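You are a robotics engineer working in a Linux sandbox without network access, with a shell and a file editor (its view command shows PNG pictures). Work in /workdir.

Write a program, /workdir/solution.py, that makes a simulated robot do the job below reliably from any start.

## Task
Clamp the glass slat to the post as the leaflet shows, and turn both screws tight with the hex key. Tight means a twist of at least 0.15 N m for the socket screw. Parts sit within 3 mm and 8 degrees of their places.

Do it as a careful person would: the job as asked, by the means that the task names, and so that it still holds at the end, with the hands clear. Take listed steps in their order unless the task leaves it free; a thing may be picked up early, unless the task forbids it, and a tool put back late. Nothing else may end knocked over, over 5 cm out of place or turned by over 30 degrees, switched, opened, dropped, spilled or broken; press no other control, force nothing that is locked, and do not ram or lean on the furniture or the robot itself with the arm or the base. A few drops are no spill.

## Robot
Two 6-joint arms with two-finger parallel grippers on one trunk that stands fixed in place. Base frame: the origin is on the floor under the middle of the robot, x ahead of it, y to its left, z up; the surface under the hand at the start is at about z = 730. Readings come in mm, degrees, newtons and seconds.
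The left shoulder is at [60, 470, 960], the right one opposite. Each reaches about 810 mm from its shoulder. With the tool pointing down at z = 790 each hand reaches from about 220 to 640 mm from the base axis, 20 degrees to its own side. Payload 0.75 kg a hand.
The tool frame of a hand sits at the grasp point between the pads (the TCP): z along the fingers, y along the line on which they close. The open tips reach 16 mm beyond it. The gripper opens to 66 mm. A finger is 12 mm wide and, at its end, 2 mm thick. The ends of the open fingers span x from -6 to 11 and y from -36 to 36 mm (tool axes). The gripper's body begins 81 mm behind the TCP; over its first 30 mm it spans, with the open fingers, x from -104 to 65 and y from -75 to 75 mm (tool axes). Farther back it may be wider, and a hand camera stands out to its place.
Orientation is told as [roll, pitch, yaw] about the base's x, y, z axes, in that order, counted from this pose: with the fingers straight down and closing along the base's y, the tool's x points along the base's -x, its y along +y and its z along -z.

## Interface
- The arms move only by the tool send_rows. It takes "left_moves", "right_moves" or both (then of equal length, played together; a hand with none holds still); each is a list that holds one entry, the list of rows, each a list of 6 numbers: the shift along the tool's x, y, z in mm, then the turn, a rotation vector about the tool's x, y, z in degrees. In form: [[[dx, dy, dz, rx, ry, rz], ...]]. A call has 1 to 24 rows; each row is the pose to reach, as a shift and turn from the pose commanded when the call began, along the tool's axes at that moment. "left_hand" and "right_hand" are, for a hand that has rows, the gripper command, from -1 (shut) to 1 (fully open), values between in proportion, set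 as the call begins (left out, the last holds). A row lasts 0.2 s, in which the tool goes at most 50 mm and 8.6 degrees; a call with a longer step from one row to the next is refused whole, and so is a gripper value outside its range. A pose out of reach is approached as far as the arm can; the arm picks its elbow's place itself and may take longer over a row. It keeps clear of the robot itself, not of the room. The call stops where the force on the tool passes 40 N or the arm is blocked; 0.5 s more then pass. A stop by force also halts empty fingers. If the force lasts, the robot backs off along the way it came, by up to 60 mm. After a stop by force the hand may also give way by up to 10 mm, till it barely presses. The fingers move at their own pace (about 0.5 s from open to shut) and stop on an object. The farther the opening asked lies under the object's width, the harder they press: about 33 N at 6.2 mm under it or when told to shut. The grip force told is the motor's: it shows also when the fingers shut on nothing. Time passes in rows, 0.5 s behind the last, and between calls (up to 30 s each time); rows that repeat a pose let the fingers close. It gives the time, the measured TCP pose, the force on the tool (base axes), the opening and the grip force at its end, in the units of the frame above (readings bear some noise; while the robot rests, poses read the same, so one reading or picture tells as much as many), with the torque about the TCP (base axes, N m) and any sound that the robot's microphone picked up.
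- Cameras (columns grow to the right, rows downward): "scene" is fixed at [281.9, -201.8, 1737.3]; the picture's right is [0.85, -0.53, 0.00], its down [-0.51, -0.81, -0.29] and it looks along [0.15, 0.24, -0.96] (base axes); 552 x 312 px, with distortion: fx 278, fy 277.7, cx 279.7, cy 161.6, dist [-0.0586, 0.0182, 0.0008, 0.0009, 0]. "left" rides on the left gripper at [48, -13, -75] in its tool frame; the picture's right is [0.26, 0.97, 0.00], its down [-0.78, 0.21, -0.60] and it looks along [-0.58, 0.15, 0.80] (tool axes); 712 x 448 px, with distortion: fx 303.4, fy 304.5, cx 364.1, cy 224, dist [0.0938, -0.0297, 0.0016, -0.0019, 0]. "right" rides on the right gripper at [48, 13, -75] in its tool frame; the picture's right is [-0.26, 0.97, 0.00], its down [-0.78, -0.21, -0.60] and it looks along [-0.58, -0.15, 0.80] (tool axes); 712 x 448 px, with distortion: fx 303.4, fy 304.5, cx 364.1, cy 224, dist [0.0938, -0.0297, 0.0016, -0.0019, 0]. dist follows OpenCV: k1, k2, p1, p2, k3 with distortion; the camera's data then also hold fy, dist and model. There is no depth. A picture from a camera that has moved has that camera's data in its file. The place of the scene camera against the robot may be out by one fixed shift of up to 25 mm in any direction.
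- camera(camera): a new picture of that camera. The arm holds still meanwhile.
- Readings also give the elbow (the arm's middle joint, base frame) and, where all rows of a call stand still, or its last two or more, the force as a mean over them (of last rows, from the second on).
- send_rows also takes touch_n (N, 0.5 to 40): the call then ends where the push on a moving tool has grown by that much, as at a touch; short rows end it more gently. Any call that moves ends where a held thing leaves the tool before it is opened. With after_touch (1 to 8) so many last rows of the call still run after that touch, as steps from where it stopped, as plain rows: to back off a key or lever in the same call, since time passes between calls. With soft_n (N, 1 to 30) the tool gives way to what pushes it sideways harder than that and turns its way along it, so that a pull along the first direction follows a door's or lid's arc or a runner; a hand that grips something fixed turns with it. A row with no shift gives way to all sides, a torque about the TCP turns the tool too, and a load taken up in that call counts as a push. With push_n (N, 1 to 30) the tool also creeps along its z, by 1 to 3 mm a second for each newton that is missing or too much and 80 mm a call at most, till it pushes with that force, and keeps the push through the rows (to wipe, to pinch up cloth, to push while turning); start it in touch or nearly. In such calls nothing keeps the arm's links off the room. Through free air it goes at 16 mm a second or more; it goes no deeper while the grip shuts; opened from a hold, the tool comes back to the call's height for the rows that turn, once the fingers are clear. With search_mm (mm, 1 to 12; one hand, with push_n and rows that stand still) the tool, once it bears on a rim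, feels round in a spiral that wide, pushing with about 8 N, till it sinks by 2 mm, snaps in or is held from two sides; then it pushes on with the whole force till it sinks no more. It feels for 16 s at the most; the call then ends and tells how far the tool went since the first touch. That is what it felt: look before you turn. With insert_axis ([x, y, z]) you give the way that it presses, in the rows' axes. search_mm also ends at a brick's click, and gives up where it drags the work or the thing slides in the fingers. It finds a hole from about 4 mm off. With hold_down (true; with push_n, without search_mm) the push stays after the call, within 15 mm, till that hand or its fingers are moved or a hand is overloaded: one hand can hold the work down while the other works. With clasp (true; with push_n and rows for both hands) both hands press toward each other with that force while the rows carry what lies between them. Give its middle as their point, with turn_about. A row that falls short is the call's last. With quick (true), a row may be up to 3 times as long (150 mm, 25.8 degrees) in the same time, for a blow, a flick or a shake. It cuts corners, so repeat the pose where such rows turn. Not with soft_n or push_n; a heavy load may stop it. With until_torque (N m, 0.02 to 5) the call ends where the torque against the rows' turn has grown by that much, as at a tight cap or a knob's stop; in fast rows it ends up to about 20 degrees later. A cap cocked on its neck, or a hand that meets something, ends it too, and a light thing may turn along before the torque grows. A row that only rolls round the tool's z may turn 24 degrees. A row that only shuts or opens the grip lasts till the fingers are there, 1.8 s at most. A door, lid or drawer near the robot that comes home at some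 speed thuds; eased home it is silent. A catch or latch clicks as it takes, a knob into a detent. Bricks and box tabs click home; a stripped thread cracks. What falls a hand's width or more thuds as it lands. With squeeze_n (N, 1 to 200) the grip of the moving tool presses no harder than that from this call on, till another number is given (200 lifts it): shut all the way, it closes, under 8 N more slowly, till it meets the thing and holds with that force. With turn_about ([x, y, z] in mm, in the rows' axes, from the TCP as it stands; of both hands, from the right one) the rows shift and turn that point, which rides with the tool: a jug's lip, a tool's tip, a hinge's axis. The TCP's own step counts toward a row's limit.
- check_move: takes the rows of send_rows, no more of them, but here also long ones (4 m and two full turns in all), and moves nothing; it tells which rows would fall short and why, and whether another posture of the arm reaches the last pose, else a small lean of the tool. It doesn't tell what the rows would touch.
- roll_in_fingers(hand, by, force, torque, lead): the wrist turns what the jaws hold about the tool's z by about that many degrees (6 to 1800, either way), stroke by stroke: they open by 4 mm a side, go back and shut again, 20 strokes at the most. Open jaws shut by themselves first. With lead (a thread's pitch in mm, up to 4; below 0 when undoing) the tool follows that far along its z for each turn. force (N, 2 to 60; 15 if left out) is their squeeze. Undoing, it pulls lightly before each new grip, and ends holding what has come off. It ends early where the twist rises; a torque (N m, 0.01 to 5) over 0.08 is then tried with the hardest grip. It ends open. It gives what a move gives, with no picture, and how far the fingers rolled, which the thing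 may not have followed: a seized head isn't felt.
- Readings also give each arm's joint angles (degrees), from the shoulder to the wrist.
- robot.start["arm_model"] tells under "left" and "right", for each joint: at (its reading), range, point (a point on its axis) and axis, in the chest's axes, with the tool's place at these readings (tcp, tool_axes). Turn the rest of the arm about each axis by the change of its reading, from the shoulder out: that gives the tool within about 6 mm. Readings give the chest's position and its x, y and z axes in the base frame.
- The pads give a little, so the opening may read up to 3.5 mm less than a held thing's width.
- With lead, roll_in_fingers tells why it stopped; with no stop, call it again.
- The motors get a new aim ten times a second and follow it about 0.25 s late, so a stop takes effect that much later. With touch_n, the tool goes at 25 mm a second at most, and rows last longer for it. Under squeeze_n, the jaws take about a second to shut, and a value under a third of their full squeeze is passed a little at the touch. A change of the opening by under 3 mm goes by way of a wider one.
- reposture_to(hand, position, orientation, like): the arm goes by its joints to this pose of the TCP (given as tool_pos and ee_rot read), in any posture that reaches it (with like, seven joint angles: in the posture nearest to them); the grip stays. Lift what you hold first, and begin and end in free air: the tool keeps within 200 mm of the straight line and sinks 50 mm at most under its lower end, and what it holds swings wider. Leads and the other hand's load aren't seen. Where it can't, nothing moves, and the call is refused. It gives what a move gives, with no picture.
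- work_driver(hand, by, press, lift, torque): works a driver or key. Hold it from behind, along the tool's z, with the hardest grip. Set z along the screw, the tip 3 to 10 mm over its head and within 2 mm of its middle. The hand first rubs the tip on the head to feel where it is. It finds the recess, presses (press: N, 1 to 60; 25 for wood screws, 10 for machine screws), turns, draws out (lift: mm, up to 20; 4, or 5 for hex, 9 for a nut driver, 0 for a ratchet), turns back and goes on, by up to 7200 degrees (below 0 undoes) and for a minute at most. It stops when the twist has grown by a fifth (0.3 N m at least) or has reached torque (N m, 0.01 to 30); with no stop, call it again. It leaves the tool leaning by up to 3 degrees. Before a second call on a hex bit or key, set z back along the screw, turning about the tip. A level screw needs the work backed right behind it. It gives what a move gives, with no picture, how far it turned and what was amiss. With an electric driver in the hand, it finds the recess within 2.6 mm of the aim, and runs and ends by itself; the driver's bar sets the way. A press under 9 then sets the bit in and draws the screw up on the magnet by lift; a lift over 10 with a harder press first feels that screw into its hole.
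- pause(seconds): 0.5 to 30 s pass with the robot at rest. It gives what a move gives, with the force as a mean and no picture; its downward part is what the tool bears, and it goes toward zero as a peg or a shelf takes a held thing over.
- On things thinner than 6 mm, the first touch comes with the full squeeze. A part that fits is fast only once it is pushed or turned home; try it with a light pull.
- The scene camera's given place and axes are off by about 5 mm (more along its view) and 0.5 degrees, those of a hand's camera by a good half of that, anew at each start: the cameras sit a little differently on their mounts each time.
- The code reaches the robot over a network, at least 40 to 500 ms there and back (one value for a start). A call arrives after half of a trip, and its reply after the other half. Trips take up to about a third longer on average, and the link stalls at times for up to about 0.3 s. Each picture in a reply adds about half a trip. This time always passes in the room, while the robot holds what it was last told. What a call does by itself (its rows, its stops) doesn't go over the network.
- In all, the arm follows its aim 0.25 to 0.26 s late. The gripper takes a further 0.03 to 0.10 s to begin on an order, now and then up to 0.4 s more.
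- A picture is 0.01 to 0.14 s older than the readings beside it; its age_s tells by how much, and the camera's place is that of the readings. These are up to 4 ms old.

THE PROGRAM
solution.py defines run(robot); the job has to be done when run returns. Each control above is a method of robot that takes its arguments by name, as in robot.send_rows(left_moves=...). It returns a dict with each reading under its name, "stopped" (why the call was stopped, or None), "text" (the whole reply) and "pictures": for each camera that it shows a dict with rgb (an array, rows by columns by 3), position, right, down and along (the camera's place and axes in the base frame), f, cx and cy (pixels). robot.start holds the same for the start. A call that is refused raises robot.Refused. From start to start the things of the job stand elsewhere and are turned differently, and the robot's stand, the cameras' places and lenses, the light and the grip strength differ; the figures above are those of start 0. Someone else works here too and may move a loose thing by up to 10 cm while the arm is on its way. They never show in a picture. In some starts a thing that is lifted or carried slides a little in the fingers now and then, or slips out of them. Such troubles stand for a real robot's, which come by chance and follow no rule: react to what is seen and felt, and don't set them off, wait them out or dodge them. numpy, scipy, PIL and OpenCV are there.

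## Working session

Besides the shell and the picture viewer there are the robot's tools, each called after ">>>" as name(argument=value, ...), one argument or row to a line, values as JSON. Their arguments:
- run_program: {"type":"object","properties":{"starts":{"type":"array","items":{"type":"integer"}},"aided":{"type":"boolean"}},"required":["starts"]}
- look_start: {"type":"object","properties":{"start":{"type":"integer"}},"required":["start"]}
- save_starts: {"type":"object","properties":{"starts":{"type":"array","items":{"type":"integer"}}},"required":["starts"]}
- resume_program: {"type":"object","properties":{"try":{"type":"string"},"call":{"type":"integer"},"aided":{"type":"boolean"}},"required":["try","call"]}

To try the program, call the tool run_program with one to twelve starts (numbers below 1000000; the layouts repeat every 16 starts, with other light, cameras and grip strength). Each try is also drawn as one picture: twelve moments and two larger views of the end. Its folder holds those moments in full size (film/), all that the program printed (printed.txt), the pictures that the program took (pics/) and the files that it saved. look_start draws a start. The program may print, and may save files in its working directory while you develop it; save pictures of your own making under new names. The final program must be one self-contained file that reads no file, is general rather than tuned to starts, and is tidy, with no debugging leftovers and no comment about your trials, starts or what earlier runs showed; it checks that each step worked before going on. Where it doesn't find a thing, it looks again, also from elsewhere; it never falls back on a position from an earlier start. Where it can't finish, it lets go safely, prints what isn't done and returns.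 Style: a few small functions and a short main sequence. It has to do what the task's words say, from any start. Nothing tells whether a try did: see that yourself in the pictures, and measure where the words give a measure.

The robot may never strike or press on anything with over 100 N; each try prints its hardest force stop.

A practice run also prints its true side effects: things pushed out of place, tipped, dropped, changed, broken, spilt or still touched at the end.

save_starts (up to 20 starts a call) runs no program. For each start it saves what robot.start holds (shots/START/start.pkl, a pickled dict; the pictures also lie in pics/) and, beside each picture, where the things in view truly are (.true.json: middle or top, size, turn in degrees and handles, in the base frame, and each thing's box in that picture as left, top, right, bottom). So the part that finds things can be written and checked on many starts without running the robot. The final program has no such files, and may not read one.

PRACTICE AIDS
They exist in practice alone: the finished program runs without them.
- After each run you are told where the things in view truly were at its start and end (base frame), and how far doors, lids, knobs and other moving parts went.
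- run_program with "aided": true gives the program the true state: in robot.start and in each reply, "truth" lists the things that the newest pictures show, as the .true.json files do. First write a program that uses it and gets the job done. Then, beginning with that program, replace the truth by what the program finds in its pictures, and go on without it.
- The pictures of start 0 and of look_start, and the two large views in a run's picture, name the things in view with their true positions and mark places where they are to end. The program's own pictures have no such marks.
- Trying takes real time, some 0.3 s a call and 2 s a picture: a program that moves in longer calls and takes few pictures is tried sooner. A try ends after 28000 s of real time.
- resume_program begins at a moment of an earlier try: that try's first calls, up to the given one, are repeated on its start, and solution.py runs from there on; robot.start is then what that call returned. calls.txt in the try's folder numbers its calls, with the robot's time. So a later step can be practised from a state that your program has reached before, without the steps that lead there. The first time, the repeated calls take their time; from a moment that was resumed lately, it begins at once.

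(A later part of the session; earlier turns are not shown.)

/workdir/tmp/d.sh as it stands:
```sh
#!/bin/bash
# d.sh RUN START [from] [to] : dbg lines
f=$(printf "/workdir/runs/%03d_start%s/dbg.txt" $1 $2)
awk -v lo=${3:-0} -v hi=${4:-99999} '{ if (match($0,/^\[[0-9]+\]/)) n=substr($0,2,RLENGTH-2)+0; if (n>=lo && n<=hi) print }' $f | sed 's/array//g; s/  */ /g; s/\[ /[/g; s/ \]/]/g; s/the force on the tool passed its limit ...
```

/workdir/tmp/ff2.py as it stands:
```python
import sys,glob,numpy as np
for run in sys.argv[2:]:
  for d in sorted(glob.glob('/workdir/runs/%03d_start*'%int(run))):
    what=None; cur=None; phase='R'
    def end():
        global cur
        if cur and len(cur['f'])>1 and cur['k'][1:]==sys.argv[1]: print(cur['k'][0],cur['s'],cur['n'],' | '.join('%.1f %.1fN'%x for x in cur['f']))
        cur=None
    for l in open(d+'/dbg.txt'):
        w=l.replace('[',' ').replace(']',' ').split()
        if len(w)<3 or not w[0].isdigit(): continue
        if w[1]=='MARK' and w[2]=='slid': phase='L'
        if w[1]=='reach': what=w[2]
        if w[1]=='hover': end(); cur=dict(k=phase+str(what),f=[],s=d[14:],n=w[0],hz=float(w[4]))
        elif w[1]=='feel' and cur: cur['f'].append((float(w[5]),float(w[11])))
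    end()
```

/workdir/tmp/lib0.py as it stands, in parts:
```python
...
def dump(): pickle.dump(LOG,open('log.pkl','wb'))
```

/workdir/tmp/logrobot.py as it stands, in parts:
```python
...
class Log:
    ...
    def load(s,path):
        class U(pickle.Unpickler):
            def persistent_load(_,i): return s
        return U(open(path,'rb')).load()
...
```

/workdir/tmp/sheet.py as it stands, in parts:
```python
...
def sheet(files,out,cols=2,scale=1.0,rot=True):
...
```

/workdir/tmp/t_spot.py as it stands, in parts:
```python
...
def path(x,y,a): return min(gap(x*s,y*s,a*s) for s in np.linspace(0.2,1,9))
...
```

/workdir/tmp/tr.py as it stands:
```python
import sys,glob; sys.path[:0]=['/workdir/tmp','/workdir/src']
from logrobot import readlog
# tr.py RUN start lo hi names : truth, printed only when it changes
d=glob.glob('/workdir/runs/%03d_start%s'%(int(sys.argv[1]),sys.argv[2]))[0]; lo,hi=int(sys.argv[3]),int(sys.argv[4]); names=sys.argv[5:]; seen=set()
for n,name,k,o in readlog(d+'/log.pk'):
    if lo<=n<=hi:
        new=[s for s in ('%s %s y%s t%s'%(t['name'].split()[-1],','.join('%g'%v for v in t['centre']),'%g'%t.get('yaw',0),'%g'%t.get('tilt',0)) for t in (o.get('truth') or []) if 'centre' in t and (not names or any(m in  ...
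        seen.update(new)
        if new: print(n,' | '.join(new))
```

```bash
cd /workdir && W=200 bash tmp/d.sh 53 81 428 665
```

```text
[428] refit post 0.74 [-0.08 -0.9 -0.02 0.11]
[428] refit cover 0.72 [-0.73 1.15 -1.93 -0. -0. -0.01]
[428] fitted cover [-0.73 1.15 -1.93 -0. -0. -0.01]
[428] MARK cover1
[431] refit cover 0.77 [0.01 0.24 1.22 0.31]
[433] refit cover 0.6 [0.21 0.13 0.09 0.]
[436] reach cover [-0.97 0.59 1.2 -0.15 -0.01 -0.31]
[438] width 43.7 44
[439] gripped 0.71 [-0.65 -0.04 0.26 -0.06 -1.62 0.51] [-2.76 -0.04 -0.52]
[445] width 43.4 44
[446] gripped 0.69 [-2.19 0.21 2.38 -0.05 -3.1 -0.14] [-1.71 0.21 1.16]
[447] lift [-4.17 -2.93 -4.08 -0.83 1.13 -0.11]
[451] hold cover 0.67 0.67 43.4 [-0.15 0.21 2.07 0.01 -3.2 -0.28]
[451] refit post 0.69 [-0.11 0.4 -0.01 0.16]
[453] hold cover 0.67 0.67 43.4 [0.08 0.07 -0.06 -0.03 0.16 -0.05]
[453] refit post 0.69 [0.17 -0.08 -0. -0.01]
[456] hover [-0.19 0.44 -0.14 -0.34 0. -0.]
[457] feel 2.2 [0.68 1.66 2.94 -0.06 -0.43 0.37] [1.8 1.2 8.]
[459] home [0.15 1.52 -0.4 0.19 0.15 0.19] [3.1 0.3 12.9]
[464] open 65.8 [2. 0.9 1.8] [508.09 414.9 804.07]
[465] off [-0.27 0.76 -1.13 0.16 0.2 -0.09]
[466] refit post 0.68 [0.03 0.08 -0. 0.04]
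[466] refit cover 0.69 [-1.53 -0.67 2.76 0. 0. 0.14]
[468] refit post 0.69 [0.14 -0.09 -0.01 -0.18]
[468] refit cover 0.83 [-1.52 -0.44 2.19 0. 0. 0.16]
[468] fitted cover [-1.52 -0.44 2.19 0. 0. 0.16]
[468] MARK covers
[470] refit screw 0.79 [1.93 0.21 0. -0.34]
[472] refit screw 0.78 [0.27 -0.12 0. -0.17]
[475] reach screw [1.15 0.49 1.12 -0.09 0.04 -0.09]
[477] width 11.9 13
[478] gripped 0.5 [0.06 -0.23 0.01 -0.01 -0.02 0.01] [-0.48 -0.23 -1.31]
[479] lift [2.34 0.87 1.33 0.35 0.17 0.1]
[482] hold screw 0.59 0.59 11.9 [0.39 0.83 -0.01 -0.56 0.41 -0.04]
[484] hold screw 0.57 0.57 11.9 [0.09 0.18 -0.01 -0.3 0.18 -0.]
[484] refit cover 0.7 [-0.33 0.23 1.17 0.72]
[486] hold screw 0.46 0.46 11.9 [0.04 0.08 -0.01 -0.23 0.09 -0.01]
[486] refit cover 0.75 [0.23 -0.03 -0.14 0.2]
[488] hover [-0.63 -0.45 0.46 0.09 -0.07 -0.04]
[489] light -5.84 2.2
[490] light -5.54 2.8
[491] light -4.81 3.8
[492] light -4.71 5.8
[492] feel 2.2 [-2.98 1.02 0.09 0.34 0.05 -0.03] [-6.4 1.8 5.8]
[493] feel 3.2 [-0.62 0.13 0.88 0.01 -0.67 -0.27] [-3.7 0.3 8.1]
[495] light -3.11 8.7
[495] feel 4.4 [0.74 0.09 1.69 0.03 -0.91 0.23] [-1.9 1.5 8.7]
[496] feel 0 [3.27 -0.99 8.16 -0.34 -1.82 -0.18] [0.2 -0.5 2.7]
[497] hold screw 0.34 0.49 11.9 [-2.55 0.1 -0.75 -0.06 -4.33 0.09]
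[499] home [1.96 -2.01 1.89 -0.21 -0.3 -0.] [3.3 -0.9 4.7]
[501] thread [0.98 -0.74 3.12] [-1.8 1.7 10.5]
[503] open 19.5 [-4.2 0.7 8.6] [513.65 289.75 815.31]
[504] off [-0.98 0.35 -1.64 0.09 0.08 -0.08]
[505] refit post 0.68 [0.33 0.67 -0.01 0.1]
[505] refit screw 0.58 [-2.4 0.01 -0.01 0. -0. 0.31]
[505] fitted screw [-2.4 0.01 -0.01 0. -0. 0.31]
[508] refit post 0.83 [0.31 -0.27 -0.01 -0.03]
[514] rolled [-0.01 -0.27 2.79] 12.4 0.02
[523] rolled [-1.64 -0.11 -1.61] 12.8 -0.01
[528] rolled [-1.2 -0.43 0.42] 12.8 0.07
[533] ! send_rows stopped in row 10 (left hand): the held thing left the tool; the commanded pose is now the measured one | 
[533] MISHAP stopped in row 10 (left hand): the held thing left the tool
[535] MARK screw1
[537] refit screw 0.77 [2.33 0.2 0. -0.28]
[539] refit screw 0.75 [0.04 0.07 0. 0.17]
[541] reach screw [0.43 -0.37 0.77 -0.03 0.05 0.01]
[543] width 11.7 13
[544] gripped 0.47 [-0.03 0.02 0. -0.07 0.09 -0.] [0.54 0.02 -1.37]
[545] lift [0.07 3.28 -0.9 0.41 0.54 -0.21]
[548] hold screw 0.52 0.74 11.9 [-0.18 -0.05 1.07 -0.08 -1.32 -0.01]
[550] hold screw 0.64 0.64 11.9 [-0.06 0.13 0. -0.1 -0.05 0.]
[550] refit cover 0.74 [3.98 -2.93 0.63 1.61]
[552] hold screw 0.52 0.52 11.9 [-0.09 0.08 0.01 -0.06 -0.12 -0.]
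[552] refit cover 0.67 [0.43 -0.19 0.56 -0.24]
[555] hover [0.68 -0.46 0.86 0.12 -0.15 -0.02]
[556] light -6.15 0.2
[557] light -3.87 1.2
[558] light -3.17 -0.1
[559] light -1.38 1.4
[560] light 0.22 1.3
[560] feel 2.2 [0.4 -1.34 5.02 -0.1 -0.85 0.08] [-2.6 -0.1 1.3]
[561] hold screw 0.48 0.48 11.9 [0.1 0.04 0.01 -0.08 0.15 -0.]
[563] home [5.81 -2.68 1.46 -0.23 -1.04 -0.1] [1.4 -0.8 2.4]
[565] thread [1.16 0.43 -0.37] [-3.4 -0.1 5.5]
[567] thread [-0.48 0.36 0.01] [0.3 -0.1 7.7]
[569] thread [0.19 0.26 0.54] [2.5 -0.1 11.6]
[571] open 20.1 [-0.9 -0.2 8.] [517.74 416.34 817.8]
[572] off [0.96 -1.76 -0.19 -0.16 -0.39 -0.19]
[573] refit post 0.53 [6.11 -1.55 0.01 1.46]
[573] refit screw 0.19 [0.71 -0.41 0. 0. 0. -0.08]
[575] refit post 0.63 [-0.17 -0.35 -0.02 -0.02]
[575] refit screw 0.25 [0.38 -0.41 -0. 0. 0. 0.01]
[577] refit post 0.77 [-0.02 0.52 -0.01 0.07]
[577] refit screw 0.21 [1.13 0.31 0. -0. 0. -0.01]
[577] MISHAP the screw is not at its place
[579] open 65.7 [-4.1 0.8 0.2] [505.54 423.36 863.17]
[580] off [-1.64 -0.36 -4.2 -0.04 0.29 -0.26]
[582] refit jig 0.8 [6.35 -1.86 -0.02 1.53]
[584] refit screw 0.25 [-1.58 2.04 0. -0.01]
[586] find screw 0 0.62 [476.7 388.97 787.3]
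[588] close 0.67 [476.64 391.03 787.3] -84 83 0.75 0.74
[590] refit screw 0.22 [-3.21 5.88 -0. -0.72]
[590] MISHAP the screw is not where it was
[592] open 44.9 [1.5 0.9 2.3] [474.18 401.73 850.9]
[593] off [-1.9 1.32 -2.08 -0.05 0.44 0.17]
[595] refit jig 0.74 [0.09 0.24 -0. -0.06]
[597] refit screw 0.38 [1.56 0.03 0. -2.45]
[599] find screw 0 0.42 [519.57 453.3 803.3]
[601] find screw 1 0.47 [471.18 392.15 783.3]
[603] find screw 2 0.72 [472.06 433.54 787.3]
[605] close 0.48 [471.01 431.55 787.3] 95 83 0.36 0.58
[607] find screw 3 0.45 [519.85 94.57 787.3]
[609] find screw 4 0.33 [326.85 146.12 745.3]
[611] find screw 5 0.39 [476.74 392.24 787.3]
[613] find screw 6 0.42 [489.29 105.99 787.3]
[615] find screw 7 0.03 [227.54 -2.83 745.3]
[617] find screw 8 0.16 [439.76 307.26 773.3]
[619] find screw 9 0.51 [491.1 106.13 787.3]
[621] find screw 10 0.38 [522.02 102.49 788.07]
[623] find screw 11 0.34 [328.44 91.49 745.3]
[625] find screw 12 0.4 [473.69 394.92 789.75]
[627] find screw 13 0.36 [581.84 130.29 746.28]
[629] find screw 14 0.39 [328.72 112.86 745.3]
[631] find screw 15 0.18 [467.38 418.87 787.3]
[633] find screw 16 0.22 [314.36 157.7 745.3]
[635] find screw 17 0.4 [477.87 427.03 787.3]
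[637] find screw 18 0.0 None
[639] find screw 19 0.29 [446.94 549.34 745.3]
[641] find screw 20 0.29 [330.59 153.72 745.3]
[643] find screw 21 0.47 [443. 559.39 745.3]
[645] find screw 22 0.44 [525.5 419.91 803.3]
[647] find screw 23 0.32 [544.23 232.07 783.3]
[649] find screw 24 0.63 [460.43 432.64 803.3]
[651] close 0.65 [474.44 402.95 787.3] -92 83 0.65 0.56
[653] find screw 25 0.4 [487.1 103.73 784.]
[655] find screw 26 0.08 [629.67 680.6 745.3]
[657] find screw 27 0.52 [590.49 375.52 763.3]
[659] find screw 28 0.44 [843.6 116.32 733.3]
[661] find screw 29 0.29 [637.99 539.98 733.3]
[663] find screw 30 0.51 [801.41 -59.11 733.3]
[665] find screw 31 0.31 [634.32 727.66 745.3]
[665] CRASH steps.py 45, in go g_handle.py 345, in persist f_things.py 287, in find d_arm.Trouble: the screw is not to be found
[665] MARK screws
```

```bash
cd /workdir && python3 tmp/tr.py 53 80 586 810 key | cut -c1-200 | head -70; ls runs/053_start81/v0[45]*.jpg | xargs -n1 basename | tr '\n' ' '; cat tmp/sheet.py
```

```text
586 key 492,104,796 y-91 t0
598 key 493,104,859 y-90 t1
599 key 494,103,876 y-90 t1
600 key 495,214,910 y-145 t1
601 key 495,215,911 y-145 t1
603 key 497,216,911 y-25 t1
605 key 496,216,911 y95 t1
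607 key 496,216,912 y95 t1
609 key 518,291,893 y104 t0
611 key 516,292,869 y104 t1
613 key 517,291,864 y104 t0
614 key 517,291,862 y104 t0
615 key 517,291,862 y103 t1
616 key 517,291,862 y105 t1
617 key 518,292,862 y103 t0
618 key 518,292,862 y104 t1
619 key 517,293,862 y105 t1
620 key 517,293,862 y104 t0
621 key 517,292,862 y104 t0
622 key 517,290,862 y-36 t2
623 key 515,294,861 y-171 t4
624 key 515,293,861 y-170 t4
625 key 515,293,861 y-168 t4
627 key 516,293,880 y-168 t4
628 key 517,293,895 y-168 t4
629 key 493,211,917 y-145 t5
630 key 494,211,917 y-145 t5
632 key 499,213,917 y-26 t4
633 key 499,213,917 y-25 t4
634 key 493,214,917 y94 t5
635 key 493,214,917 y95 t5
638 key 518,292,894 y105 t0
640 key 517,292,869 y104 t0
641 key 517,292,868 y104 t0
642 key 517,290,863 y104 t1
643 key 518,291,863 y104 t1
644 key 518,291,861 y104 t0
645 key 517,291,862 y104 t2
646 key 519,291,862 y106 t2
647 key 519,291,862 y105 t2
648 key 518,292,862 y104 t3
649 key 519,292,862 y104 t3
650 key 517,293,862 y105 t5
651 key 518,295,863 y105 t7
652 key 517,294,859 y105 t8
653 key 522,288,858 y-36 t6
654 key 514,287,858 y-171 t8
655 key 514,287,858 y-170 t8
656 key 514,287,858 y-168 t8
658 key 515,287,877 y-168 t7
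659 key 515,287,908 y-168 t7
660 key 494,213,920 y-144 t7
661 key 495,212,921 y-144 t7
663 key 501,213,920 y-25 t6
665 key 497,218,920 y95 t7
668 key 497,217,920 y95 t7
669 key 516,290,894 y106 t0
671 key 516,291,869 y106 t1
673 key 518,292,864 y106 t1
674 key 517,291,862 y106 t1
675 key 516,289,861 y106 t4
676 key 517,289,861 y106 t4
677 key 517,290,861 y107 t4
678 key 516,291,862 y107 t10
679 key 516,291,859 y107 t10
680 key 521,282,858 y-35 t9
681 key 512,285,858 y-172 t10
682 key 512,285,857 y-171 t10
683 key 512,284,857 y-168 t10
685 key 513,283,875 y-168 t10
v0406.jpg v0411.jpg v0411h.jpg v0413.jpg v0413h.jpg v0428.jpg v0428c.jpg v0431.jpg v0433.jpg v0439.jpg v0446.jpg v0451.jpg v0451h.jpg v0453.jpg v0453h.jpg v0466.jpg v0466c.jpg v0468.jpg v0468c.jpg v0470.jpg v0472.jpg v0478.jpg v0482h.jpg v0484.jpg v0484h.jpg v0486.jpg v0486h.jpg v0497h.jpg v0505.jpg v0505c.jpg v0508.jpg v0537.jpg v0539.jpg v0544.jpg v0548h.jpg v0550.jpg v0550h.jpg v0552.jpg v0552h.jpg v0561h.jpg v0573.jpg v0573c.jpg v0575.jpg v0575c.jpg v0577.jpg v0577c.jpg v0582.jpg v0584.jpg v0586.jpg v0588.jpg v0590.jpg v0595.jpg v0597.jpg v0599.jpg import sys,glob
from PIL import Image, ImageDraw
def sheet(files,out,cols=2,scale=1.0,rot=True):
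    ims=[Image.open(f).convert('RGB') for f in files]
    w,h=int(712*scale),int(448*scale)
    W=Image.new('RGB',(w*cols,h*((len(ims)+cols-1)//cols)))
    for i,(im,f) in enumerate(zip(ims,files)):
        if rot and 'scene' not in f: im=im.rotate(180)
        im=im.resize((w,h),Image.LANCZOS); ImageDraw.Draw(im).text((4,4),f.split('/')[-1],fill=(0,255,255))
        W.paste(im,(i%cols*w,i//cols*h))
    W.save(out)
if __name__=='__main__':
    run=glob.glob('/workdir/runs/%03d_*'%int(sys.argv[1]))[0]
    f=[g for g in sorted(glob.glob(run+'/pics/*.png')) if '/000_' not in g]
    a,b=int(sys.argv[2]),int(sys.argv[3])
    sheet(f[a:b],'/workdir/tmp/a.png' if len(sys.argv)<7 else sys.argv[6],int(sys.argv[4]) if len(sys.argv)>4 else 2,float(sys.argv[5]) if len(sys.argv)>5 else 1)
    print(len(f))
```

```bash
cd /workdir && python3 tmp/tr.py 53 80 685 882 key board | cut -c1-200 | head -70 | tr '\n' ';'; python3 - <<'E'
import sys; sys.path[:0]=['/workdir/tmp']
from sheet import sheet
d='/workdir/runs/053_start81/'
sheet([d+x for x in 'v0508.jpg v0550.jpg v0552h.jpg v0573c.jpg v0577c.jpg v0588.jpg'.split()],'/workdir/tmp/a.png',2,1.0)
E
```

```text
685 key 513,283,875 y-168 t10 | board 435,355,758 y-91 t0;686 key 512,283,908 y-168 t10;687 key 491,212,924 y-144 t10;688 key 492,211,924 y-144 t10;690 key 501,211,924 y-25 t9;691 key 501,211,924 y-24 t9;692 key 497,218,924 y95 t10;694 key 497,218,923 y95 t10;695 key 496,218,923 y95 t10;696 key 517,291,894 y109 t0;698 key 517,292,870 y109 t0;700 key 517,291,863 y109 t0;701 key 516,290,863 y109 t0;702 key 518,289,866 y109 t0;703 key 518,290,864 y109 t0;704 key 517,290,860 y109 t1;706 key 516,290,857 y109 t1;707 key 516,286,857 y109 t6;708 key 517,285,857 y109 t6;709 key 516,286,857 y62 t5;711 key 516,286,857 y60 t5;712 key 516,286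,857 y57 t5;713 key 516,286,857 y58 t5;716 key 519,285,882 y60 t5;717 key 519,285,906 y60 t5;718 key 510,245,914 y-51 t5;719 key 497,212,923 y-144 t5;720 key 498,212,924 y-144 t5;722 key 500,214,922 y-25 t5;724 key 496,215,922 y95 t5;727 key 493,217,918 y95 t6;728 key 626,61,753 y-15 t94;752 key 627,60,749 y-12 t86;753 key 628,60,749 y-12 t87;754 key 628,60,748 y-12 t87;755 key 633,57,751 y-11 t93;775 key 627,58,750 y-18 t90;777 key 627,58,750 y-19 t90;778 key 627,59,753 y-19 t95;790 key 629,59,752 y-19 t94;792 key 630,58,751 y-19 t94;793 key 629,49,752 y-22 t95;824 board 438,329,758 y-90 t0 | key 650,27,748 y1 t90;825 board 442,271,758 y-90 t0 | key 676,-18,743 y29 t84;826 board 449,167,758 y-90 t0 | key 685,-119,743 y30 t83;827 board 458,65,758 y-90 t0 | key 695,-219,743 y31 t83;828 board 461,39,758 y-90 t0 | key 700,-241,742 y36 t82;829 board 463,22,758 y-90 t0 | key 705,-253,741 y41 t82;832 key 706,-253,741 y41 t82;833 board 463,21,758 y-90 t0;868 board 461,50,758 y-90 t0 | key 694,-241,744 y21 t86;869 board 461,33,758 y-90 t0 | key 705,-247,742 y35 t83;870 board 462,11,758 y-90 t0 | key 711,-260,741 y43 t82;
```

View /workdir/tmp/a.png

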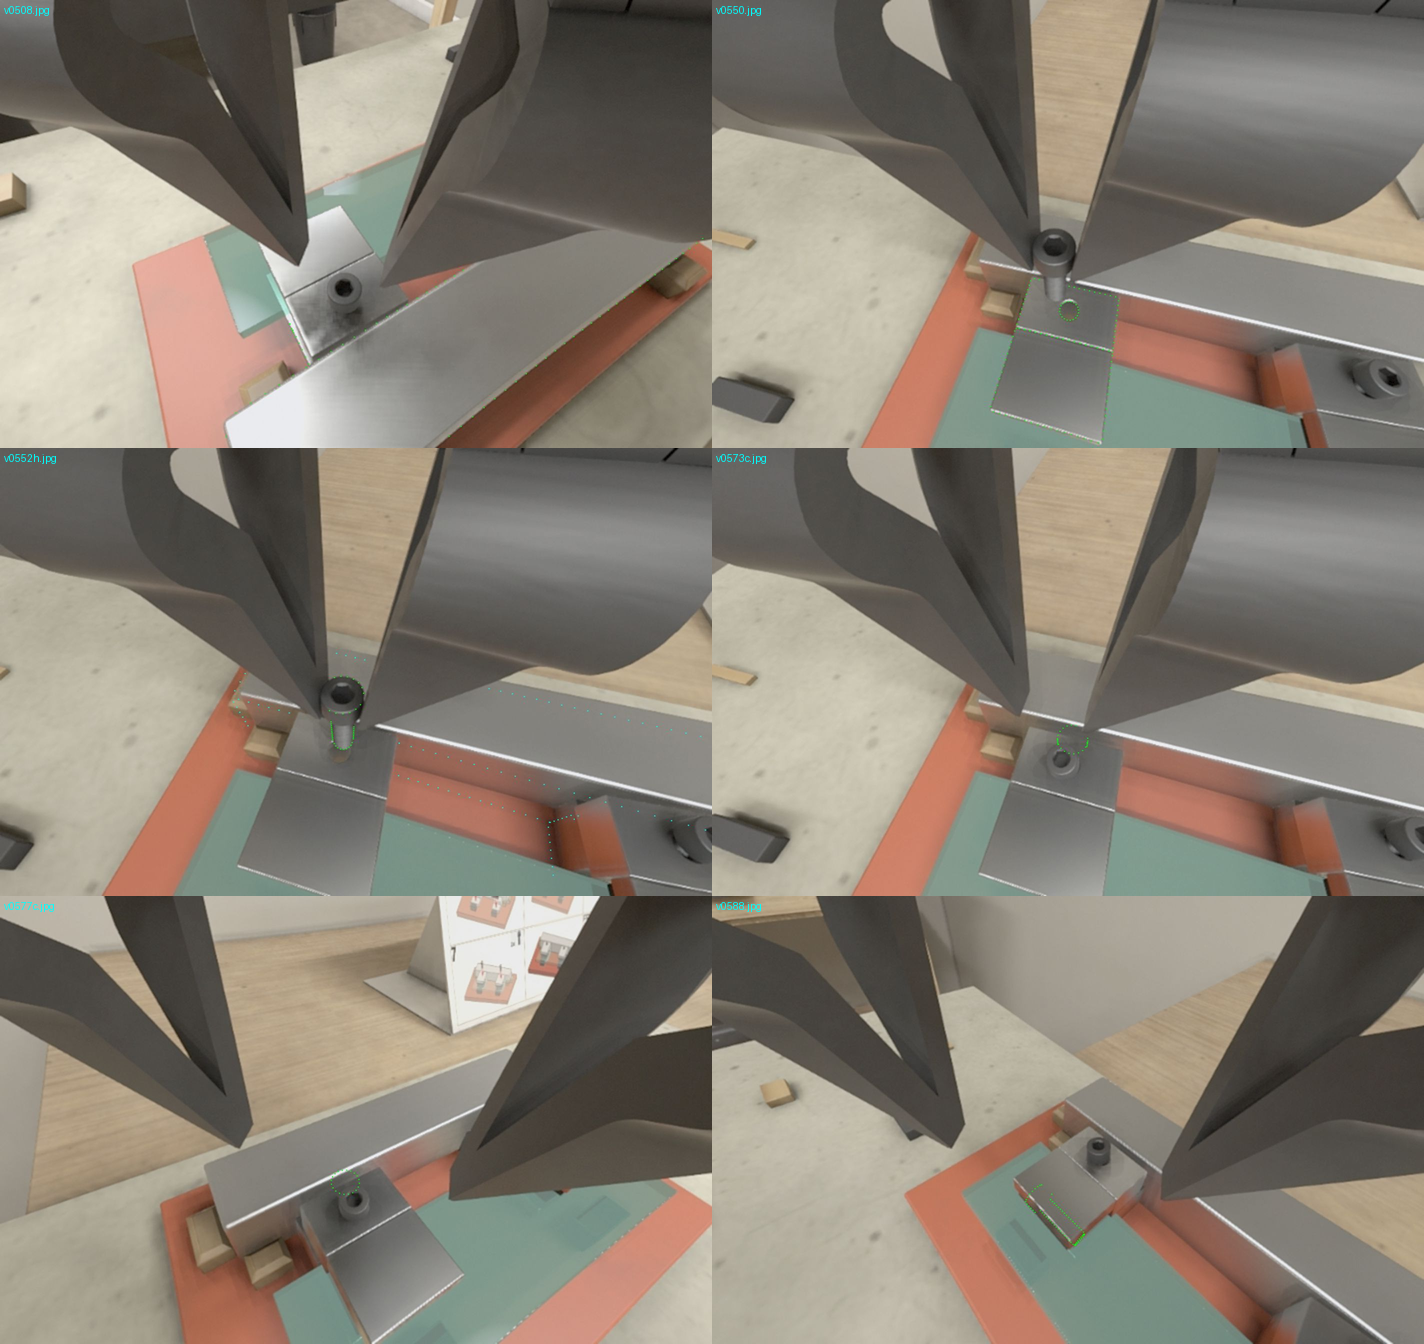

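```bash
cd /workdir && W=130 bash tmp/d.sh 53 80 587 681 | grep -v "shaft\|refit" ; python3 - <<'E'
import pickle
f=open('/workdir/runs/053_start80/log.pk','rb'); last=None
while True:
    try: n,name,k,o=pickle.load(f)
    except EOFError: break
    if 590<n<730 and 'left_width' in o and name=='send_rows':
        c=(o['left_width'],)
        if last is None or abs(c[0]-last[0])>.15: print(n,c[0],o['left_grasp_force'],end='; '); last=c
E
```

```text
[594] reach key [-0.24 0.26 -1.18 -0.15 -0.26 -0.07]
[596] width 17.3 18
[597] gripped 0.78 [0.49 0.43 -0.04 0. -0. 0.05] [-0.55 0.43 -3.36]
[598] lift [0.02 0.41 -3.6 0.28 0.51 -0.06]
[607] hold key 0.57 0.57 17.3 [0.42 0.31 -0.05 0. -0.01 -0.38]
[607] sighted [-0.45 0.26 -0. -0.19 0.2 -0.] [-1. 0.69 98.79] 0.55
[613] hover [-0.31 0.23 0.02 0.13 0.12 -0.]
[614] feel 2.2 [-0.35 0.16 -0.49 0.18 -0.09 0.21] [-2.1 0.3 9.5]
[615] feel 3.2 [0.85 1.55 -0.08 0.35 -0.37 0.61] [0.7 -1.4 12.2]
[616] feel 3.2 [-0.69 0.73 0.8 0.06 -0.06 -0.99] [-2.7 0.7 7.3]
[618] feel 3.2 [-1.51 -0.44 1.79 -0.05 0.06 0.51] [3.1 -1.9 14.6]
[620] feel 3.2 [0.91 -2.31 3.37 -0.54 -0.54 -0.09] [3.1 -1.6 13.2]
[624] ease 150.64 -0.06
[625] ease 148.55 -0.07
[627] out 19.57 [0. 1.2 -4.4]
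[636] hold key 0.46 0.87 17.3 [0.27 0.28 -6.76 -0. -0.27 -0.6]
[636] sighted [-4.7 3.79 -0.04 -2.46 -3.26 -0.01] [-5.71 4.53 91.99] 4.48
[643] hover [-0.49 -0.16 0.89 -0.12 0.15 0.2]
[644] feel 2.2 [-1.14 0.16 0.22 0.23 0.02 0.02] [-2.3 0.5 7.9]
[645] feel 3.2 [1.01 0.49 0.68 0.14 -0.52 0.15] [0.1 -1.3 8.8]
[647] feel 3.2 [-0.65 -0.27 1.56 -0.14 -0.24 -0.57] [0.1 0.2 11.3]
[649] feel 3.2 [-1.58 0.41 2.58 -0.04 -0.16 0.43] [-1.2 0.1 11.]
[650] feel 3.2 [0.39 -0.16 3.69 -0.37 -0.59 -0.75] [-4.4 -0.3 7.]
[655] ease 150.5 -0.01
[656] ease 148.32 0.0
[658] out 18.56 [0.2 0.6 -5.6]
[667] hold key 0.5 0.65 15.2 [0.32 0.17 -3.5 -0. -0.38 -0.42]
[667] sighted [-4.57 -3.23 -0.1 2.12 -2.97 0.] [-10.29 1.32 88.39] 6.34
[673] hover [-0.26 -0.8 -0.62 -0.12 -0.27 0.23]
[674] feel 2.2 [-0.61 -0.79 0.38 -0.14 -0.17 0.13] [-4.6 1.2 8.7]
[676] feel 3.2 [0.48 4.53 2.22 0.45 -0.42 0.09] [-1.4 -1.2 11.2]
[677] feel 3.2 [0.75 1.89 3.42 -0.37 -0.5 -0.43] [1.3 -2.4 11.5]
592 36.6 0.0; 595 17.3 11.7; 645 17.1 21.6; 646 15.7 20.8; 648 15.3 21.3; 675 14.8 20.9; 677 14.6 20.7; 706 14.3 19.5; 728 40.1 0.0; 
```

```bash
cd /workdir && cat src/f_things.py
```

```text
from e_bench import *

# ---------------------------------------------------------------- the things on the bench, and finding them


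class Thing:
    """haunts: where to look first, from the jig. grips: (point for the fingertips, hand's yaw, width), in the thing's
    frame. period: the turn after which it looks the same (0: round). level: its height over the board as laid out.
    sure: the share of its edges that proves it. weight: in N."""

    def __init__(self, name, shape, colour, haunts=(), grips=(), period=360, level=0.0, sure=0.55, weight=0.0, rest=pose()):
        self.name, self.shape, self.colour, self.haunts, self.grips = name, shape, colour, haunts, grips
        self.period, self.level, self.sure, self.weight, self.rest = period, level, sure, weight, rest
        self.place = self.origin = None
        self.misses = 0                                     # how often a grip on it has failed
        self.rocks = {KEY: 0.07, COVER: 4}.get(shape, 1)    # how well the hand's camera tells its tilt in the hand
        self.rise = 2.5 if shape in (PAD, COVER) else 0.12  # the same for its height

    @property
    def middle(self):
        return carry(self.place, self.shape.middle)

    @property
    def fallen(self):
        return bool(tilt_of(self.place) > 60)

    @property
    def slack(self):
        """How much wider than the thing the fingers come down."""
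        return 11 if self.fallen else 18

    def turned(self, T):
        """The poses in which the thing is just as it is at T; one that has fallen may be stood up in any turn."""
        if tilt_of(T) > 60:
            return [T, T @ pose((0, 0, 25), turn(X, 180))][:1 + (self.shape is PIN)]
        return [T @ flat(0, 0, 0, yaw) for yaw in range(0, 360, 15 if self.fallen else self.period or 15)]

    def rests(self, spot, step, lying=False):
        """The poses in which it can stand, or else lie, with its middle over the spot."""
        rest, period = (LYING[self.shape][0], 360) if lying else (self.rest, self.period or 1)
        rest = moved(rest, -carry(rest, self.shape.middle) * (1, 1, 0))
        return [flat(*spot, yaw) @ rest for yaw in range(0, period, step)]

    def grasps(self, leans):
        """The tool's poses, in the thing's frame, that take it as it lies now, each with the width of the grip."""
        rest, grips = pose(), self.grips
        if self.fallen:
            rest, grips = LYING[self.shape]
            grips = [grip for x, yaw, width in grips for grip in around((x, 0, 1.2), width, (yaw, yaw + 180))]
        return [(inv(rest) @ hand_at(point + (0, 0, 4.5 * abs(np.sin(np.radians(lean)))), yaw, lean), width)
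                for point, yaw, width in grips for lean in leans]

    def doubt(self, shift, askew=False):
        """The spread of its pose, where it lies and is known to within shift."""
        rise, tilt = (4, 8) if askew else (self.rise, 0.05)
        return spread(shift, shift, rise, tilt, tilt, min(6, 100 * shift / self.shape.radius))


ACROSS = (90, 270)


def around(point, width, yaws=(0, 180)):
    return [(np.array(point, float), yaw, width) for yaw in yaws]


class Bench:
    def __init__(self, robot):
        self.robot, self.arms = robot, [Arm(robot, "left"), Arm(robot, "right")]
        self.left, self.right = self.arms
        self.left.other, self.right.other = self.right, self.left
        self.gauge = self.key_turn = None
        self.home = self.board = None                       # the jig's pose at the start, and the same riding on the board
        right = [(-170, -190), (-170, -330), (-170, -40), (-110, -260), (-230, -260), (-190, -110), (-60, -350)]
        left = [(70, 270), (50, 380), (-110, 380), (110, 330), (-40, 300), (120, 220), (-190, 390)]
        self.jig = Thing("jig", JIG, is_reddish, [(0, 0)], sure=0.5)
        self.rack = Thing("rack", RACK, is_wood, [(-196, -266)],
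                          [grip for y in range(-50, 51, 25) for grip in around((0, y, 2.5), 28, ACROSS)], 180)
        self.ridges = [Thing("ridge", RIDGE, is_wood, [(x, 315)], around((0, 0, 0), 36) + around((0, 0, 0), 8, ACROSS), 180)
                       for x in (-67, 21)]
        self.rests = Thing("rests", RESTS, is_wood, [(0, 0)])
        self.stand = Thing("key's stand", STAND, is_wood, [(-10, -250)], period=90, sure=0.45)
        self.key = Thing("key", KEY, is_yellow, [(-10, -250)], around((0, -TIP[0], 87), 18, [90]), 180, sure=0.45, weight=0.5)
        self.post = Thing("post", POST, is_grey, [(-165, -10), (-165, -70), (-165, 50)], around((0, 0, 14), 40, ACROSS), weight=8)
        self.glass = Thing("glass", GLASS, is_green, [(-125, 215)],
                           around((0, 0, -1), 58, ACROSS) + around((0, 0, 1.5), 58, ACROSS), 360, 12, 0.5, 2.4)
        self.pins = [Thing("pin", PIN, is_yellow, right, around((0, 0, 12), 8, [0]), 0, sure=0.68) for _ in CLAMPS]
        self.screws = [Thing("screw", SCREW, is_dark, right, around((0, 0, 24.5), 13, [0]), 0, sure=0.65) for _ in CLAMPS]
        self.pads = [Thing("pad", PAD, is_dark, [(-160, 315)], around((0, 0, 1.8), 40, [0]), 180, 8, 0.7) for _ in CLAMPS]
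        self.covers = [Thing("cover", COVER, is_grey, left, around((-8, 0, 7), 44) + around((-16.5, 0, 7), 57, ACROSS),
                             sure=0.5, weight=1, rest=pose((0, 0, 1.7), turn(Y, -7.4))) for _ in CLAMPS]
        self.things = [self.jig, self.rests, self.rack, *self.ridges, self.stand, self.key, self.post, self.glass,
                       *self.pins, *self.screws, *self.pads, *self.covers]

    def besides(self, *things):
        return [other for other in self.things if other.place is not None and other not in things]

    def shift(self, motion, *but):
        """Note that the board has moved so, with all that is on it."""
        for thing in self.besides(*but):
            if self.ground(thing.middle) == BOARD:
                thing.place = motion @ thing.place
        self.board = motion @ self.board

    def ground(self, point):
        """The height of what lies under the point: the board, the table or the floor."""
        (x, y, _), (ahead, aside, _) = (carry(inv(frame), point) for frame in (self.board, self.home))
        return BOARD if -270 < x < 130 and abs(y) < 430 else TABLE if ahead > -270 and aside < 610 else 0

    def buried(self, point, thing, margin=0.0):
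        """Whether the point is in the ground or in some other thing, or within margin beside one."""
        inside = any(other.shape.holds(other.place, point, margin) for other in self.besides(thing))
        return inside or point[2] < self.ground(point)

    def vacant(self, thing, T):
        """Whether the thing could be at T, for all that is known of the others."""
        middle, hosts = carry(T, thing.shape.middle), {KEY: self.stand, STAND: self.key, SCREW: self.rack}
        core = np.vstack([middle, middle + 0.7 * (carry(T, thing.shape.skin) - middle)])
        return not any(other.shape.holds(other.place, core)
                       or other.shape is thing.shape and np.linalg.norm(other.middle - middle) < 12
                       for other in self.besides(thing, hosts.get(thing.shape), self.rests, *self.ridges))

    def screens(self, thing):
        """What may hide the thing."""
        return [(other.shape, other.place) for other in self.besides(thing)]

    def crowd(self, *things):
        """Points on all known things but these."""
        return np.vstack([carry(other.place, other.shape.points) for other in self.besides(*things)])

    # ------------------------------------------------------------ moving clear of things

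    def clearance(self, tool, opening, points, load=None, gap=0):
        """How far the hand, and a load (shape, pose in the hand), stay from the points and from the board."""
        x, y, z = carry(inv(tool), points).T
        back, y = TIP[2] - z, abs(y)
        fingers = (-back, back - 100, -1.2 - 0.36 * back - x, x - 8.5 - 0.2 * back,
                   y - opening / 2 - 2.3 - 0.42 * back, gap / 2 - y)
        body, camera = (96 - back, back - 200, -104 - x, x - 65, y - 75), (68 - back, back - 130, 20 - x, x - 76, y - 38)
        corners = [(-104, 75, -81), (-104, -75, -81), (65, 75, -81), (65, -75, -81), (76, 38, -53), (76, -38, -53)]
        least = min(carry(tool, corners)[:, 2].min() - BOARD, *(np.max(part, 0).min() for part in (fingers, body, camera)))
        if load:
            shape, held = load
            inside = abs(carry(inv(tool @ held), points) - shape.middle) - (shape.high - shape.low) / 2
            least = min(least, inside.max(1).min())
        return least

    def travel(self, arm, goal, opening=None):
        """Go to goal, with the other hand out of the way."""
        if not arm.other.cargo:
            self.park(arm.other)
        self.hop(arm, goal, opening)

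    def park(self, arm):
        if np.linalg.norm(arm.miss(parking(arm))[:3]) > 60:
            self.hop(arm, parking(arm))

    def hop(self, arm, goal, opening=None):
        """Go up, across at a height that clears everything, and down to goal."""
        start, thing, points = arm.tool, arm.cargo, self.crowd(arm.cargo)
        first, last = arm.q, arm.solve(goal)
        hang = carry(start, TIP)[2] - carry(thing.place, thing.shape.points)[:, 2].min() if thing else 0
        for level in np.arange(BOARD + 50 + hang, 1000, 15):
            a, b = (moved(T, (0, 0, max(0, level - carry(T, TIP)[2]))) for T in (start, goal))
            way = [pose(a[:3, 3] + share * (b - a)[:3, 3], arm.place(first + share * (last - first))[:3, :3])
                   for share in np.linspace(0, 1, 20)]
            if min(self.clearance(T, 66, points, thing and (thing.shape, arm.held)) for T in way) > (26 if thing else 18):
                break
        pace = 28 - 2 * arm.load[2] if thing else 45
        if a[2, 3] > start[2, 3] + 3:
            arm.move(a, pace=pace / 2)
        arm.move(b, b, goal, pace=pace, opening=opening)

    # ------------------------------------------------------------ looking

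    def behold(self, point, distance, number=0, arms=None):
        """A view of the point from the arm that is nearer; each number gives another side."""
        points = self.crowd()
        for side in np.roll((0, 40, -40, 80, -80), -number):
            for arm in sorted(arms or self.arms, key=lambda arm: np.linalg.norm(point - arm.shoulder)):
                for back in range(0, 200, 25):
                    stand = vantage(arm, point, distance + back, bearing(arm.shoulder, point) * 0.6 + side, 8)
                    if stand is not None and self.clearance(stand, 66, points) > 20:
                        self.travel(arm, stand, opening=66)
                        return arm.look()
        return None

    def close_up(self, thing, number):
        return self.behold(thing.middle, 150 + thing.shape.radius, number)

    def judge(self, view, thing, guess, doubt, start=None, reaches=(8, 6, 4, 3, 2, 2)):
        """The thing's pose near guess, and how well the view bears it out."""
        T, share = view.fit(thing.shape, guess, doubt, self.screens(thing), reaches, start)
        skin = carry(T, thing.shape.skin)
        skin = view.project(skin[view.open_to(skin, self.screens(thing))])
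        skin = skin[view.shows(skin)]
        coloured = len(skin) == 0 or view.sample(np.float32(view.tint(thing.colour)), skin).mean() > 0.3
        return T, share * (1 if coloured else 0.65)

    def locate(self, view, thing, guess, shift):
        """The same for a thing that lies as at guess but for about shift, tried from many starts."""
        doubt = thing.doubt(shift)
        starts = [moved(guess, offset) for offset in square(1.5 * shift + 1.5, 1.5 + thing.shape.radius / 50 + shift / 3)]
        starts.append(view.sweep(thing.shape, guess, self.screens(thing), 6 * shift))
        ray = unit(carry(guess, thing.shape.middle) - view.camera[:3, 3])
        starts += [moved(starts[-1], depth * ray) for depth in (-9, -4.5, 4.5, 9) if thing.rise > 1]
        fits = [view.fit(thing.shape, guess, doubt, self.screens(thing), (5, 3, 2), start) for start in starts]
        start = max(fits, key=lambda fit: fit[1] - 0.01 * np.sum((fit[0] - guess)[:2, 3] ** 2) / shift ** 2)[0]
        return self.judge(view, thing, guess, doubt, start, (4, 3, 2, 2))

    def guesses(self, view, thing, middle, reach, level, lying):
        """A dozen distinct rough poses in which the thing could rest at that level."""
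        rests, found = thing.rests((0, 0, level), int(np.clip(500 / thing.shape.radius, 4, 12)), lying), []
        for guess in view.scan(thing.shape, rests, middle, reach, view.tint(thing.colour)):
            skin, foot = carry(guess, thing.shape.skin), np.r_[carry(guess, thing.shape.middle)[:2], level]
            borne = level == BOARD + thing.level > BOARD or self.buried(foot - Z, thing, thing.shape.radius / 3)
            if borne and level >= self.ground(foot) and self.vacant(thing, guess) and all(
                    np.linalg.norm(skin - carry(T, thing.shape.skin), axis=1).max() > 9 for T in found):
                found.append(guess)
            if len(found) == 12:
                break
        return found

    def recognise(self, view, thing, middle, reach, stances, decoys=()):
        """The best pose for the thing that the view offers near middle, and its merit; stances: (level, lying)."""
        best, reaches = (None, 0.0), (9, 7, 5, 4, 3, 2, 2)[2 * (thing.shape.radius < 60):]
        if view is None:
            return best
        others = self.screens(thing)
        view = view.without([(SLAB, self.board), *others])
        for level, lying in stances:
            for guess in self.guesses(view, thing, middle, reach, level, lying):
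                for askew in (False, True)[:1 + (thing.shape is COVER or len(stances) > 1 and bool(lying or thing.period))]:
                    T, merit = self.judge(view, thing, guess, thing.doubt(6, askew), reaches=reaches)
                    shown = view.open_to(view.edges_of(thing.shape, T)[0], others, 3).sum()
                    shown /= max(1, len(view.edges_of(thing.shape, T, through=True)[0]))
                    merit -= 0.08 * askew + 0.02 * max(0, abs(T[2, 3] - guess[2, 3]) - 4)
                    merit -= 0.1 * sum(np.linalg.norm(carry(T, thing.shape.middle) - decoy) < 15 for decoy in decoys)
                    best = max(best, (T, merit * min(1, shown / 0.6)), key=lambda one: one[1])
        return best

    def weigh_up(self, thing, views, poses):
        """The one of the poses, turned end for end if need be, that the views bear out best; and their merits."""
        poses += [T @ flat(0, 0, 0, 180) for T in poses if thing.shape is GLASS]
        fits = [[self.locate(view, thing, T, 2) for view in views] for T in poses]
        best = max(fits, key=lambda both: both[0][1] + both[1][1])
        return best[0][0], [merit for _, merit in best]

    def search(self, thing, spots, stances):
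        """Look for the thing at the spots in turn, and from nearer by where it seems to be; tell whether it is found."""
        last, decoys = thing.place, []
        for number, spot in enumerate(spots):
            side = sum(np.allclose(spot, earlier) for earlier in spots[:number])
            far = self.behold(spot, 240 + thing.shape.radius * 0.6, side)
            T, merit = self.recognise(far, thing, spot, 150, stances, decoys)
            dbg("find", thing.name, number, merit, None if T is None else T[:3, 3]); far and snap(far, [] if T is None else [(thing.shape, T)])  #DBG
            if merit > thing.sure - 0.12:
                thing.place = T
                decoys.append(thing.middle)
                near = self.close_up(thing, side + 1 + number % 2) or far
                closer, merit = self.recognise(near, thing, thing.middle, 0 if thing.period == 0 else 60, stances)
                thing.place, merits = self.weigh_up(thing, (near, far), [T] + [closer] * int(merit > thing.sure - 0.15))
                dbg("  close", merit, thing.place[:3, 3], round(yaw_of(thing.place)), round(tilt_of(thing.place)), *merits); snap(near, [(thing.shape, thing.place)])  #DBG
                if min(merit, *merits) > thing.sure - 0.15 and np.mean(merits) > thing.sure - 0.02:
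                    return True
                thing.place = last
        return False

    def haunts(self, thing):
        return [carry(self.board, (x, y, 15)) for x, y in thing.haunts] * 2

    def spot(self, thing):
        """Look for the thing where and as it is laid out; tell whether it is there."""
        return self.search(thing, self.haunts(thing), [(BOARD + thing.level, False)])

    def find(self, thing):
        """Look for the thing however it lies: where it was last, where it belongs, and then all over the board and beyond."""
        levels, spots = {BOARD + thing.level, TABLE, BOARD, BOARD + 18}, self.haunts(thing)
        if thing.place is None:
            spots[:0] = [carry(self.home, (150, y, 0)) for y in (270, 370) * 2 if thing.shape is COVER]
        elif thing.shape is not GLASS and self.refit(self.close_up(thing, 1), thing, 3, thing.sure - 0.15):
            return
        else:
            levels |= {BOARD + top for top in (28, 38, 42, 58) if self.post.shape.gap(self.post.place, thing.middle[None]) < 40}
            spots[:0] = [np.r_[thing.middle[:2], BOARD + 15]] * 3
        spots += [carry(self.board, (x, y, 15)) for x in (-190, 0, 170) for y in (0, -170, 170, -340, 340)]
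        if not self.search(thing, spots, [(level, lying) for level in levels for lying in {False, thing.shape in LYING}]):
            raise Trouble(f"the {thing.name} is not to be found")

    def refit(self, view, thing, shift, least=0.37):
        """Update the pose of a thing that should be within about shift of its place; tell whether it is."""
        if view is None:
            return False
        T, merit = self.locate(view, thing, thing.place, shift)
        dbg("refit", thing.name, merit, twist(thing.place, T)[[0, 1, 2, 5]]); snap(view, [(thing.shape, T, self.screens(thing))])  #DBG
        if merit > least:
            thing.place = T
        return merit > least
```

```bash
cd /workdir && cat > tmp/ky.py <<'E'
import sys,glob,pickle,os,numpy as np
np.set_printoptions(suppress=True,precision=2,linewidth=200)
rounds=[];fe=[]
for run in sys.argv[1:]:
  for d in sorted(glob.glob('/workdir/runs/%03d_start*'%int(run))):
    st=glob.glob(d+'/state_*_screws.pkl')
    if not st or not os.path.exists(d+'/log.pk'): continue
    first=int(st[0].split('state_')[1][:4]); f=open(d+'/log.pk','rb'); K={}; G={}
    while True:
        try: n,name,k,o=pickle.load(f)
        except Exception: break
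        if n>=first and o.get('truth'):
            t=[t for t in o['truth'] if 'key' in t['name']]
            if t and 'left_tool_pos' in o: K[n]=(t[0]['centre'][2],t[0]['tilt'],o['left_tool_pos'][2],o['left_grasp_force'],o['left_width'])
    cur=None; tight=0
    def end():
        global cur
        if cur and cur['f']: fe.append(cur)
        cur=None
    for l in open(d+'/dbg.txt'):
        w=l.replace('[',' ').replace(']',' ').split()
        if len(w)<3 or not w[0].isdigit() or int(w[0])<first: continue
        n=int(w[0])
        if w[1]=='hover':
            end()
            if n in K and K[n][0]>855: cur=dict(s=d[14:],n=n,h=K[n],f=[])
        elif w[1]=='feel' and cur and n in K: cur['f'].append((float(w[5]),float(w[11]),*K[n]))
    end()
pickle.dump(fe,open('tmp/ky.pk','wb'))
print(len(fe))
E
time python3 tmp/ky.py 44 46 52 53; cat > tmp/ky2.py <<'E'
import pickle,numpy as np
np.set_printoptions(suppress=True,precision=2,linewidth=200)
fe=pickle.load(open('/workdir/tmp/ky.pk','rb')); R=[]
for c in fe:
    f=np.array(c['f'])
    for i in range(len(f)-1):
        a,b=f[i],f[i+1]
        R.append((a[1],a[2]-b[2],abs(b[3]-a[3]),(a[4]-b[4])-(a[2]-b[2]),a[5],i,b[1],b[0]))
R=np.array(R)
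for lo,hi in((-9,3),(3,4.5),(4.5,6),(6,7.5),(7.5,9),(9,11),(11,14),(14,40)):
    x=R[(R[:,0]>=lo)&(R[:,0]<hi)]
    print(lo,hi,'n',len(x),'sank %.2f'%np.mean(x[:,1]>=2),'dtilt %.2f >2: %.2f'%(x[:,2].mean(),np.mean(x[:,2]>=2)),'slide %.2f'%x[:,3].mean())
print('grip',np.percentile(R[:,4],[0,10,50,90,100]))
F=np.array([(c['f'][-1][0],c['f'][-1][1],c['h'][0]-c['f'][-1][2],len(c['f']),c['f'][-1][3]) for c in fe])
for lo,hi in((-9,4.5),(4.5,7),(7,9),(9,12),(12,40)):
    x=F[(F[:,1]>=lo)&(F[:,1]<hi)&(F[:,0]>1.5)]
    print('final force',lo,hi,len(x),'true drop',np.percentile(x[:,2],[5,25,50,75]),'tilt',np.percentile(x[:,4],[50,90]))
print('not in',(F[:,0]<=1.5).sum(),'of',len(F))
E
python3 tmp/ky2.py
```

```text
207
-9 3 n 10 sank 0.40 dtilt 0.40 >2: 0.00 slide 0.03
3 4.5 n 23 sank 0.43 dtilt 0.57 >2: 0.00 slide 0.13
4.5 6 n 44 sank 0.32 dtilt 0.45 >2: 0.02 slide 0.16
6 7.5 n 46 sank 0.35 dtilt 0.48 >2: 0.02 slide 0.20
7.5 9 n 66 sank 0.21 dtilt 0.67 >2: 0.14 slide 0.40
9 11 n 96 sank 0.17 dtilt 0.48 >2: 0.03 slide 0.42
11 14 n 117 sank 0.17 dtilt 0.51 >2: 0.06 slide 0.56
14 40 n 79 sank 0.06 dtilt 0.52 >2: 0.09 slide 0.84
grip [20.1 25.1 32.7 33.3 33.7]
final force -9 4.5 63 true drop [4. 5. 6. 7.] tilt [1. 2.]
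final force 4.5 7 28 true drop [4. 5. 6. 7.] tilt [1. 2.]
final force 7 9 15 true drop [1.7 5.  6.  7. ] tilt [1. 2.]
final force 9 12 32 true drop [1.   2.75 5.   6.  ] tilt [1. 3.]
final force 12 40 40 true drop [0. 2. 3. 5.] tilt [2.  3.1]
not in 29 of 207
real	0m2.037s
user	0m0.985s
sys	0m0.813s
```

```bash
cd /workdir && python3 tmp/ff2.py screw 53 | sort; grep -h "light" runs/053_*/dbg.txt | awk '{print $NF}' | sort -n | tail -8 | tr '\n' ' '; for s in 79 82 83 84 85 86; do echo; echo $s; grep "MISHAP\|CRASH" runs/053_start$s/dbg.txt | cut -c1-120;  grep "sighted" runs/053_start$s/dbg.txt | awk '{printf "%s/%s ", $(NF-1), $NF}'; done
```

```text
L 053_start80 541 -0.9 5.2N | -0.1 5.6N | 7.7 0.4N
L 053_start81 488 0.1 5.8N | 0.9 8.1N | 1.7 8.7N | 8.2 2.7N
L 053_start82 544 -0.2 4.9N | 5.0 1.0N
L 053_start84 529 -1.6 7.8N | -1.7 12.0N | 7.8 2.0N
L 053_start84 617 -2.2 5.3N | 5.1 1.6N
L 053_start85 532 0.6 7.3N | 6.1 1.3N
R 053_start79 115 -1.3 5.9N | 5.3 3.3N
R 053_start82 105 -1.7 6.4N | 5.9 4.2N
R 053_start83 150 -1.2 6.7N | 6.9 2.4N
R 053_start83 186 -0.4 8.1N | 6.4 1.8N
R 053_start84 121 4.2 1.7N | 5.3 1.0N
R 053_start85 143 -0.8 6.0N | 5.0 2.4N
R 053_start86 117 -0.9 7.8N | 5.7 2.7N
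6.0 6.4 6.7 7.3 7.8 7.8 8.1 8.7 
79
[225] MISHAP stopped in row 1 (left hand): the held thing left the tool
]/4.21 102.32]/0.29 102.31]/0.36 98.25]/2.33 98.05]/11.34 98.09]/11.17 98.14]/11.01 98.22]/10.75 98.28]/10.54 98.31]/10.39 98.37]/10.18 97.96]/11.74 110.12]/2.7 109.22]/0.56 
82
[183] MISHAP stopped in row 1 (left hand): the force on the tool passed its limit at 40 N (the readings are from after t
103.83]/3.2 ]/0.45 96.35]/4.7 ]/1.72 96.02]/0.95 
83
[361] MISHAP stopped in row 18 (left hand): the held thing left the tool
[410] CRASH steps.py 45, in go g_handle.py 345, in persist f_things.py 287, in find d_arm.Trouble: the pad is not to be 
[527] MISHAP no grip serves to fit the cover
[685] MISHAP stopped in row 8 (left hand): the held thing left the tool
[975] MISHAP the ridge is not where it was
103.39]/2.71 96.03]/2.06 ]/4.23 102.19]/1.92 ]/6.23 107.92]/2.36 ]/1.72 105.35]/1.11 
84
[197] MISHAP stopped in row 5 (right hand): the force on the tool passed its limit at 40 N (the readings are from after 
[566] MISHAP stopped in row 9 (left hand): the held thing left the tool
[665] MISHAP stopped in row 4 (left hand): the held thing left the tool
98.62]/3.27 98.82]/0.95 98.87]/1.62 98.96]/0.09 96.87]/0.48 93.31]/2.47 92.45]/0.55 
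85
[191] MISHAP stopped in row 1 (right hand): the force on the tool passed its limit at 40 N (the readings are from after 
98.04]/2.63 94.99]/3.62 95.57]/3.51 93.88]/2.07 100.08]/1.55 93.39]/2.53 
86
[192] MISHAP stopped in row 18 (right hand): the force on the tool passed its limit at 40 N (the readings are from after
[462] MISHAP no grip serves to fit the cover
101.07]/2.46 101.18]/0.32 ]/0.18 
```

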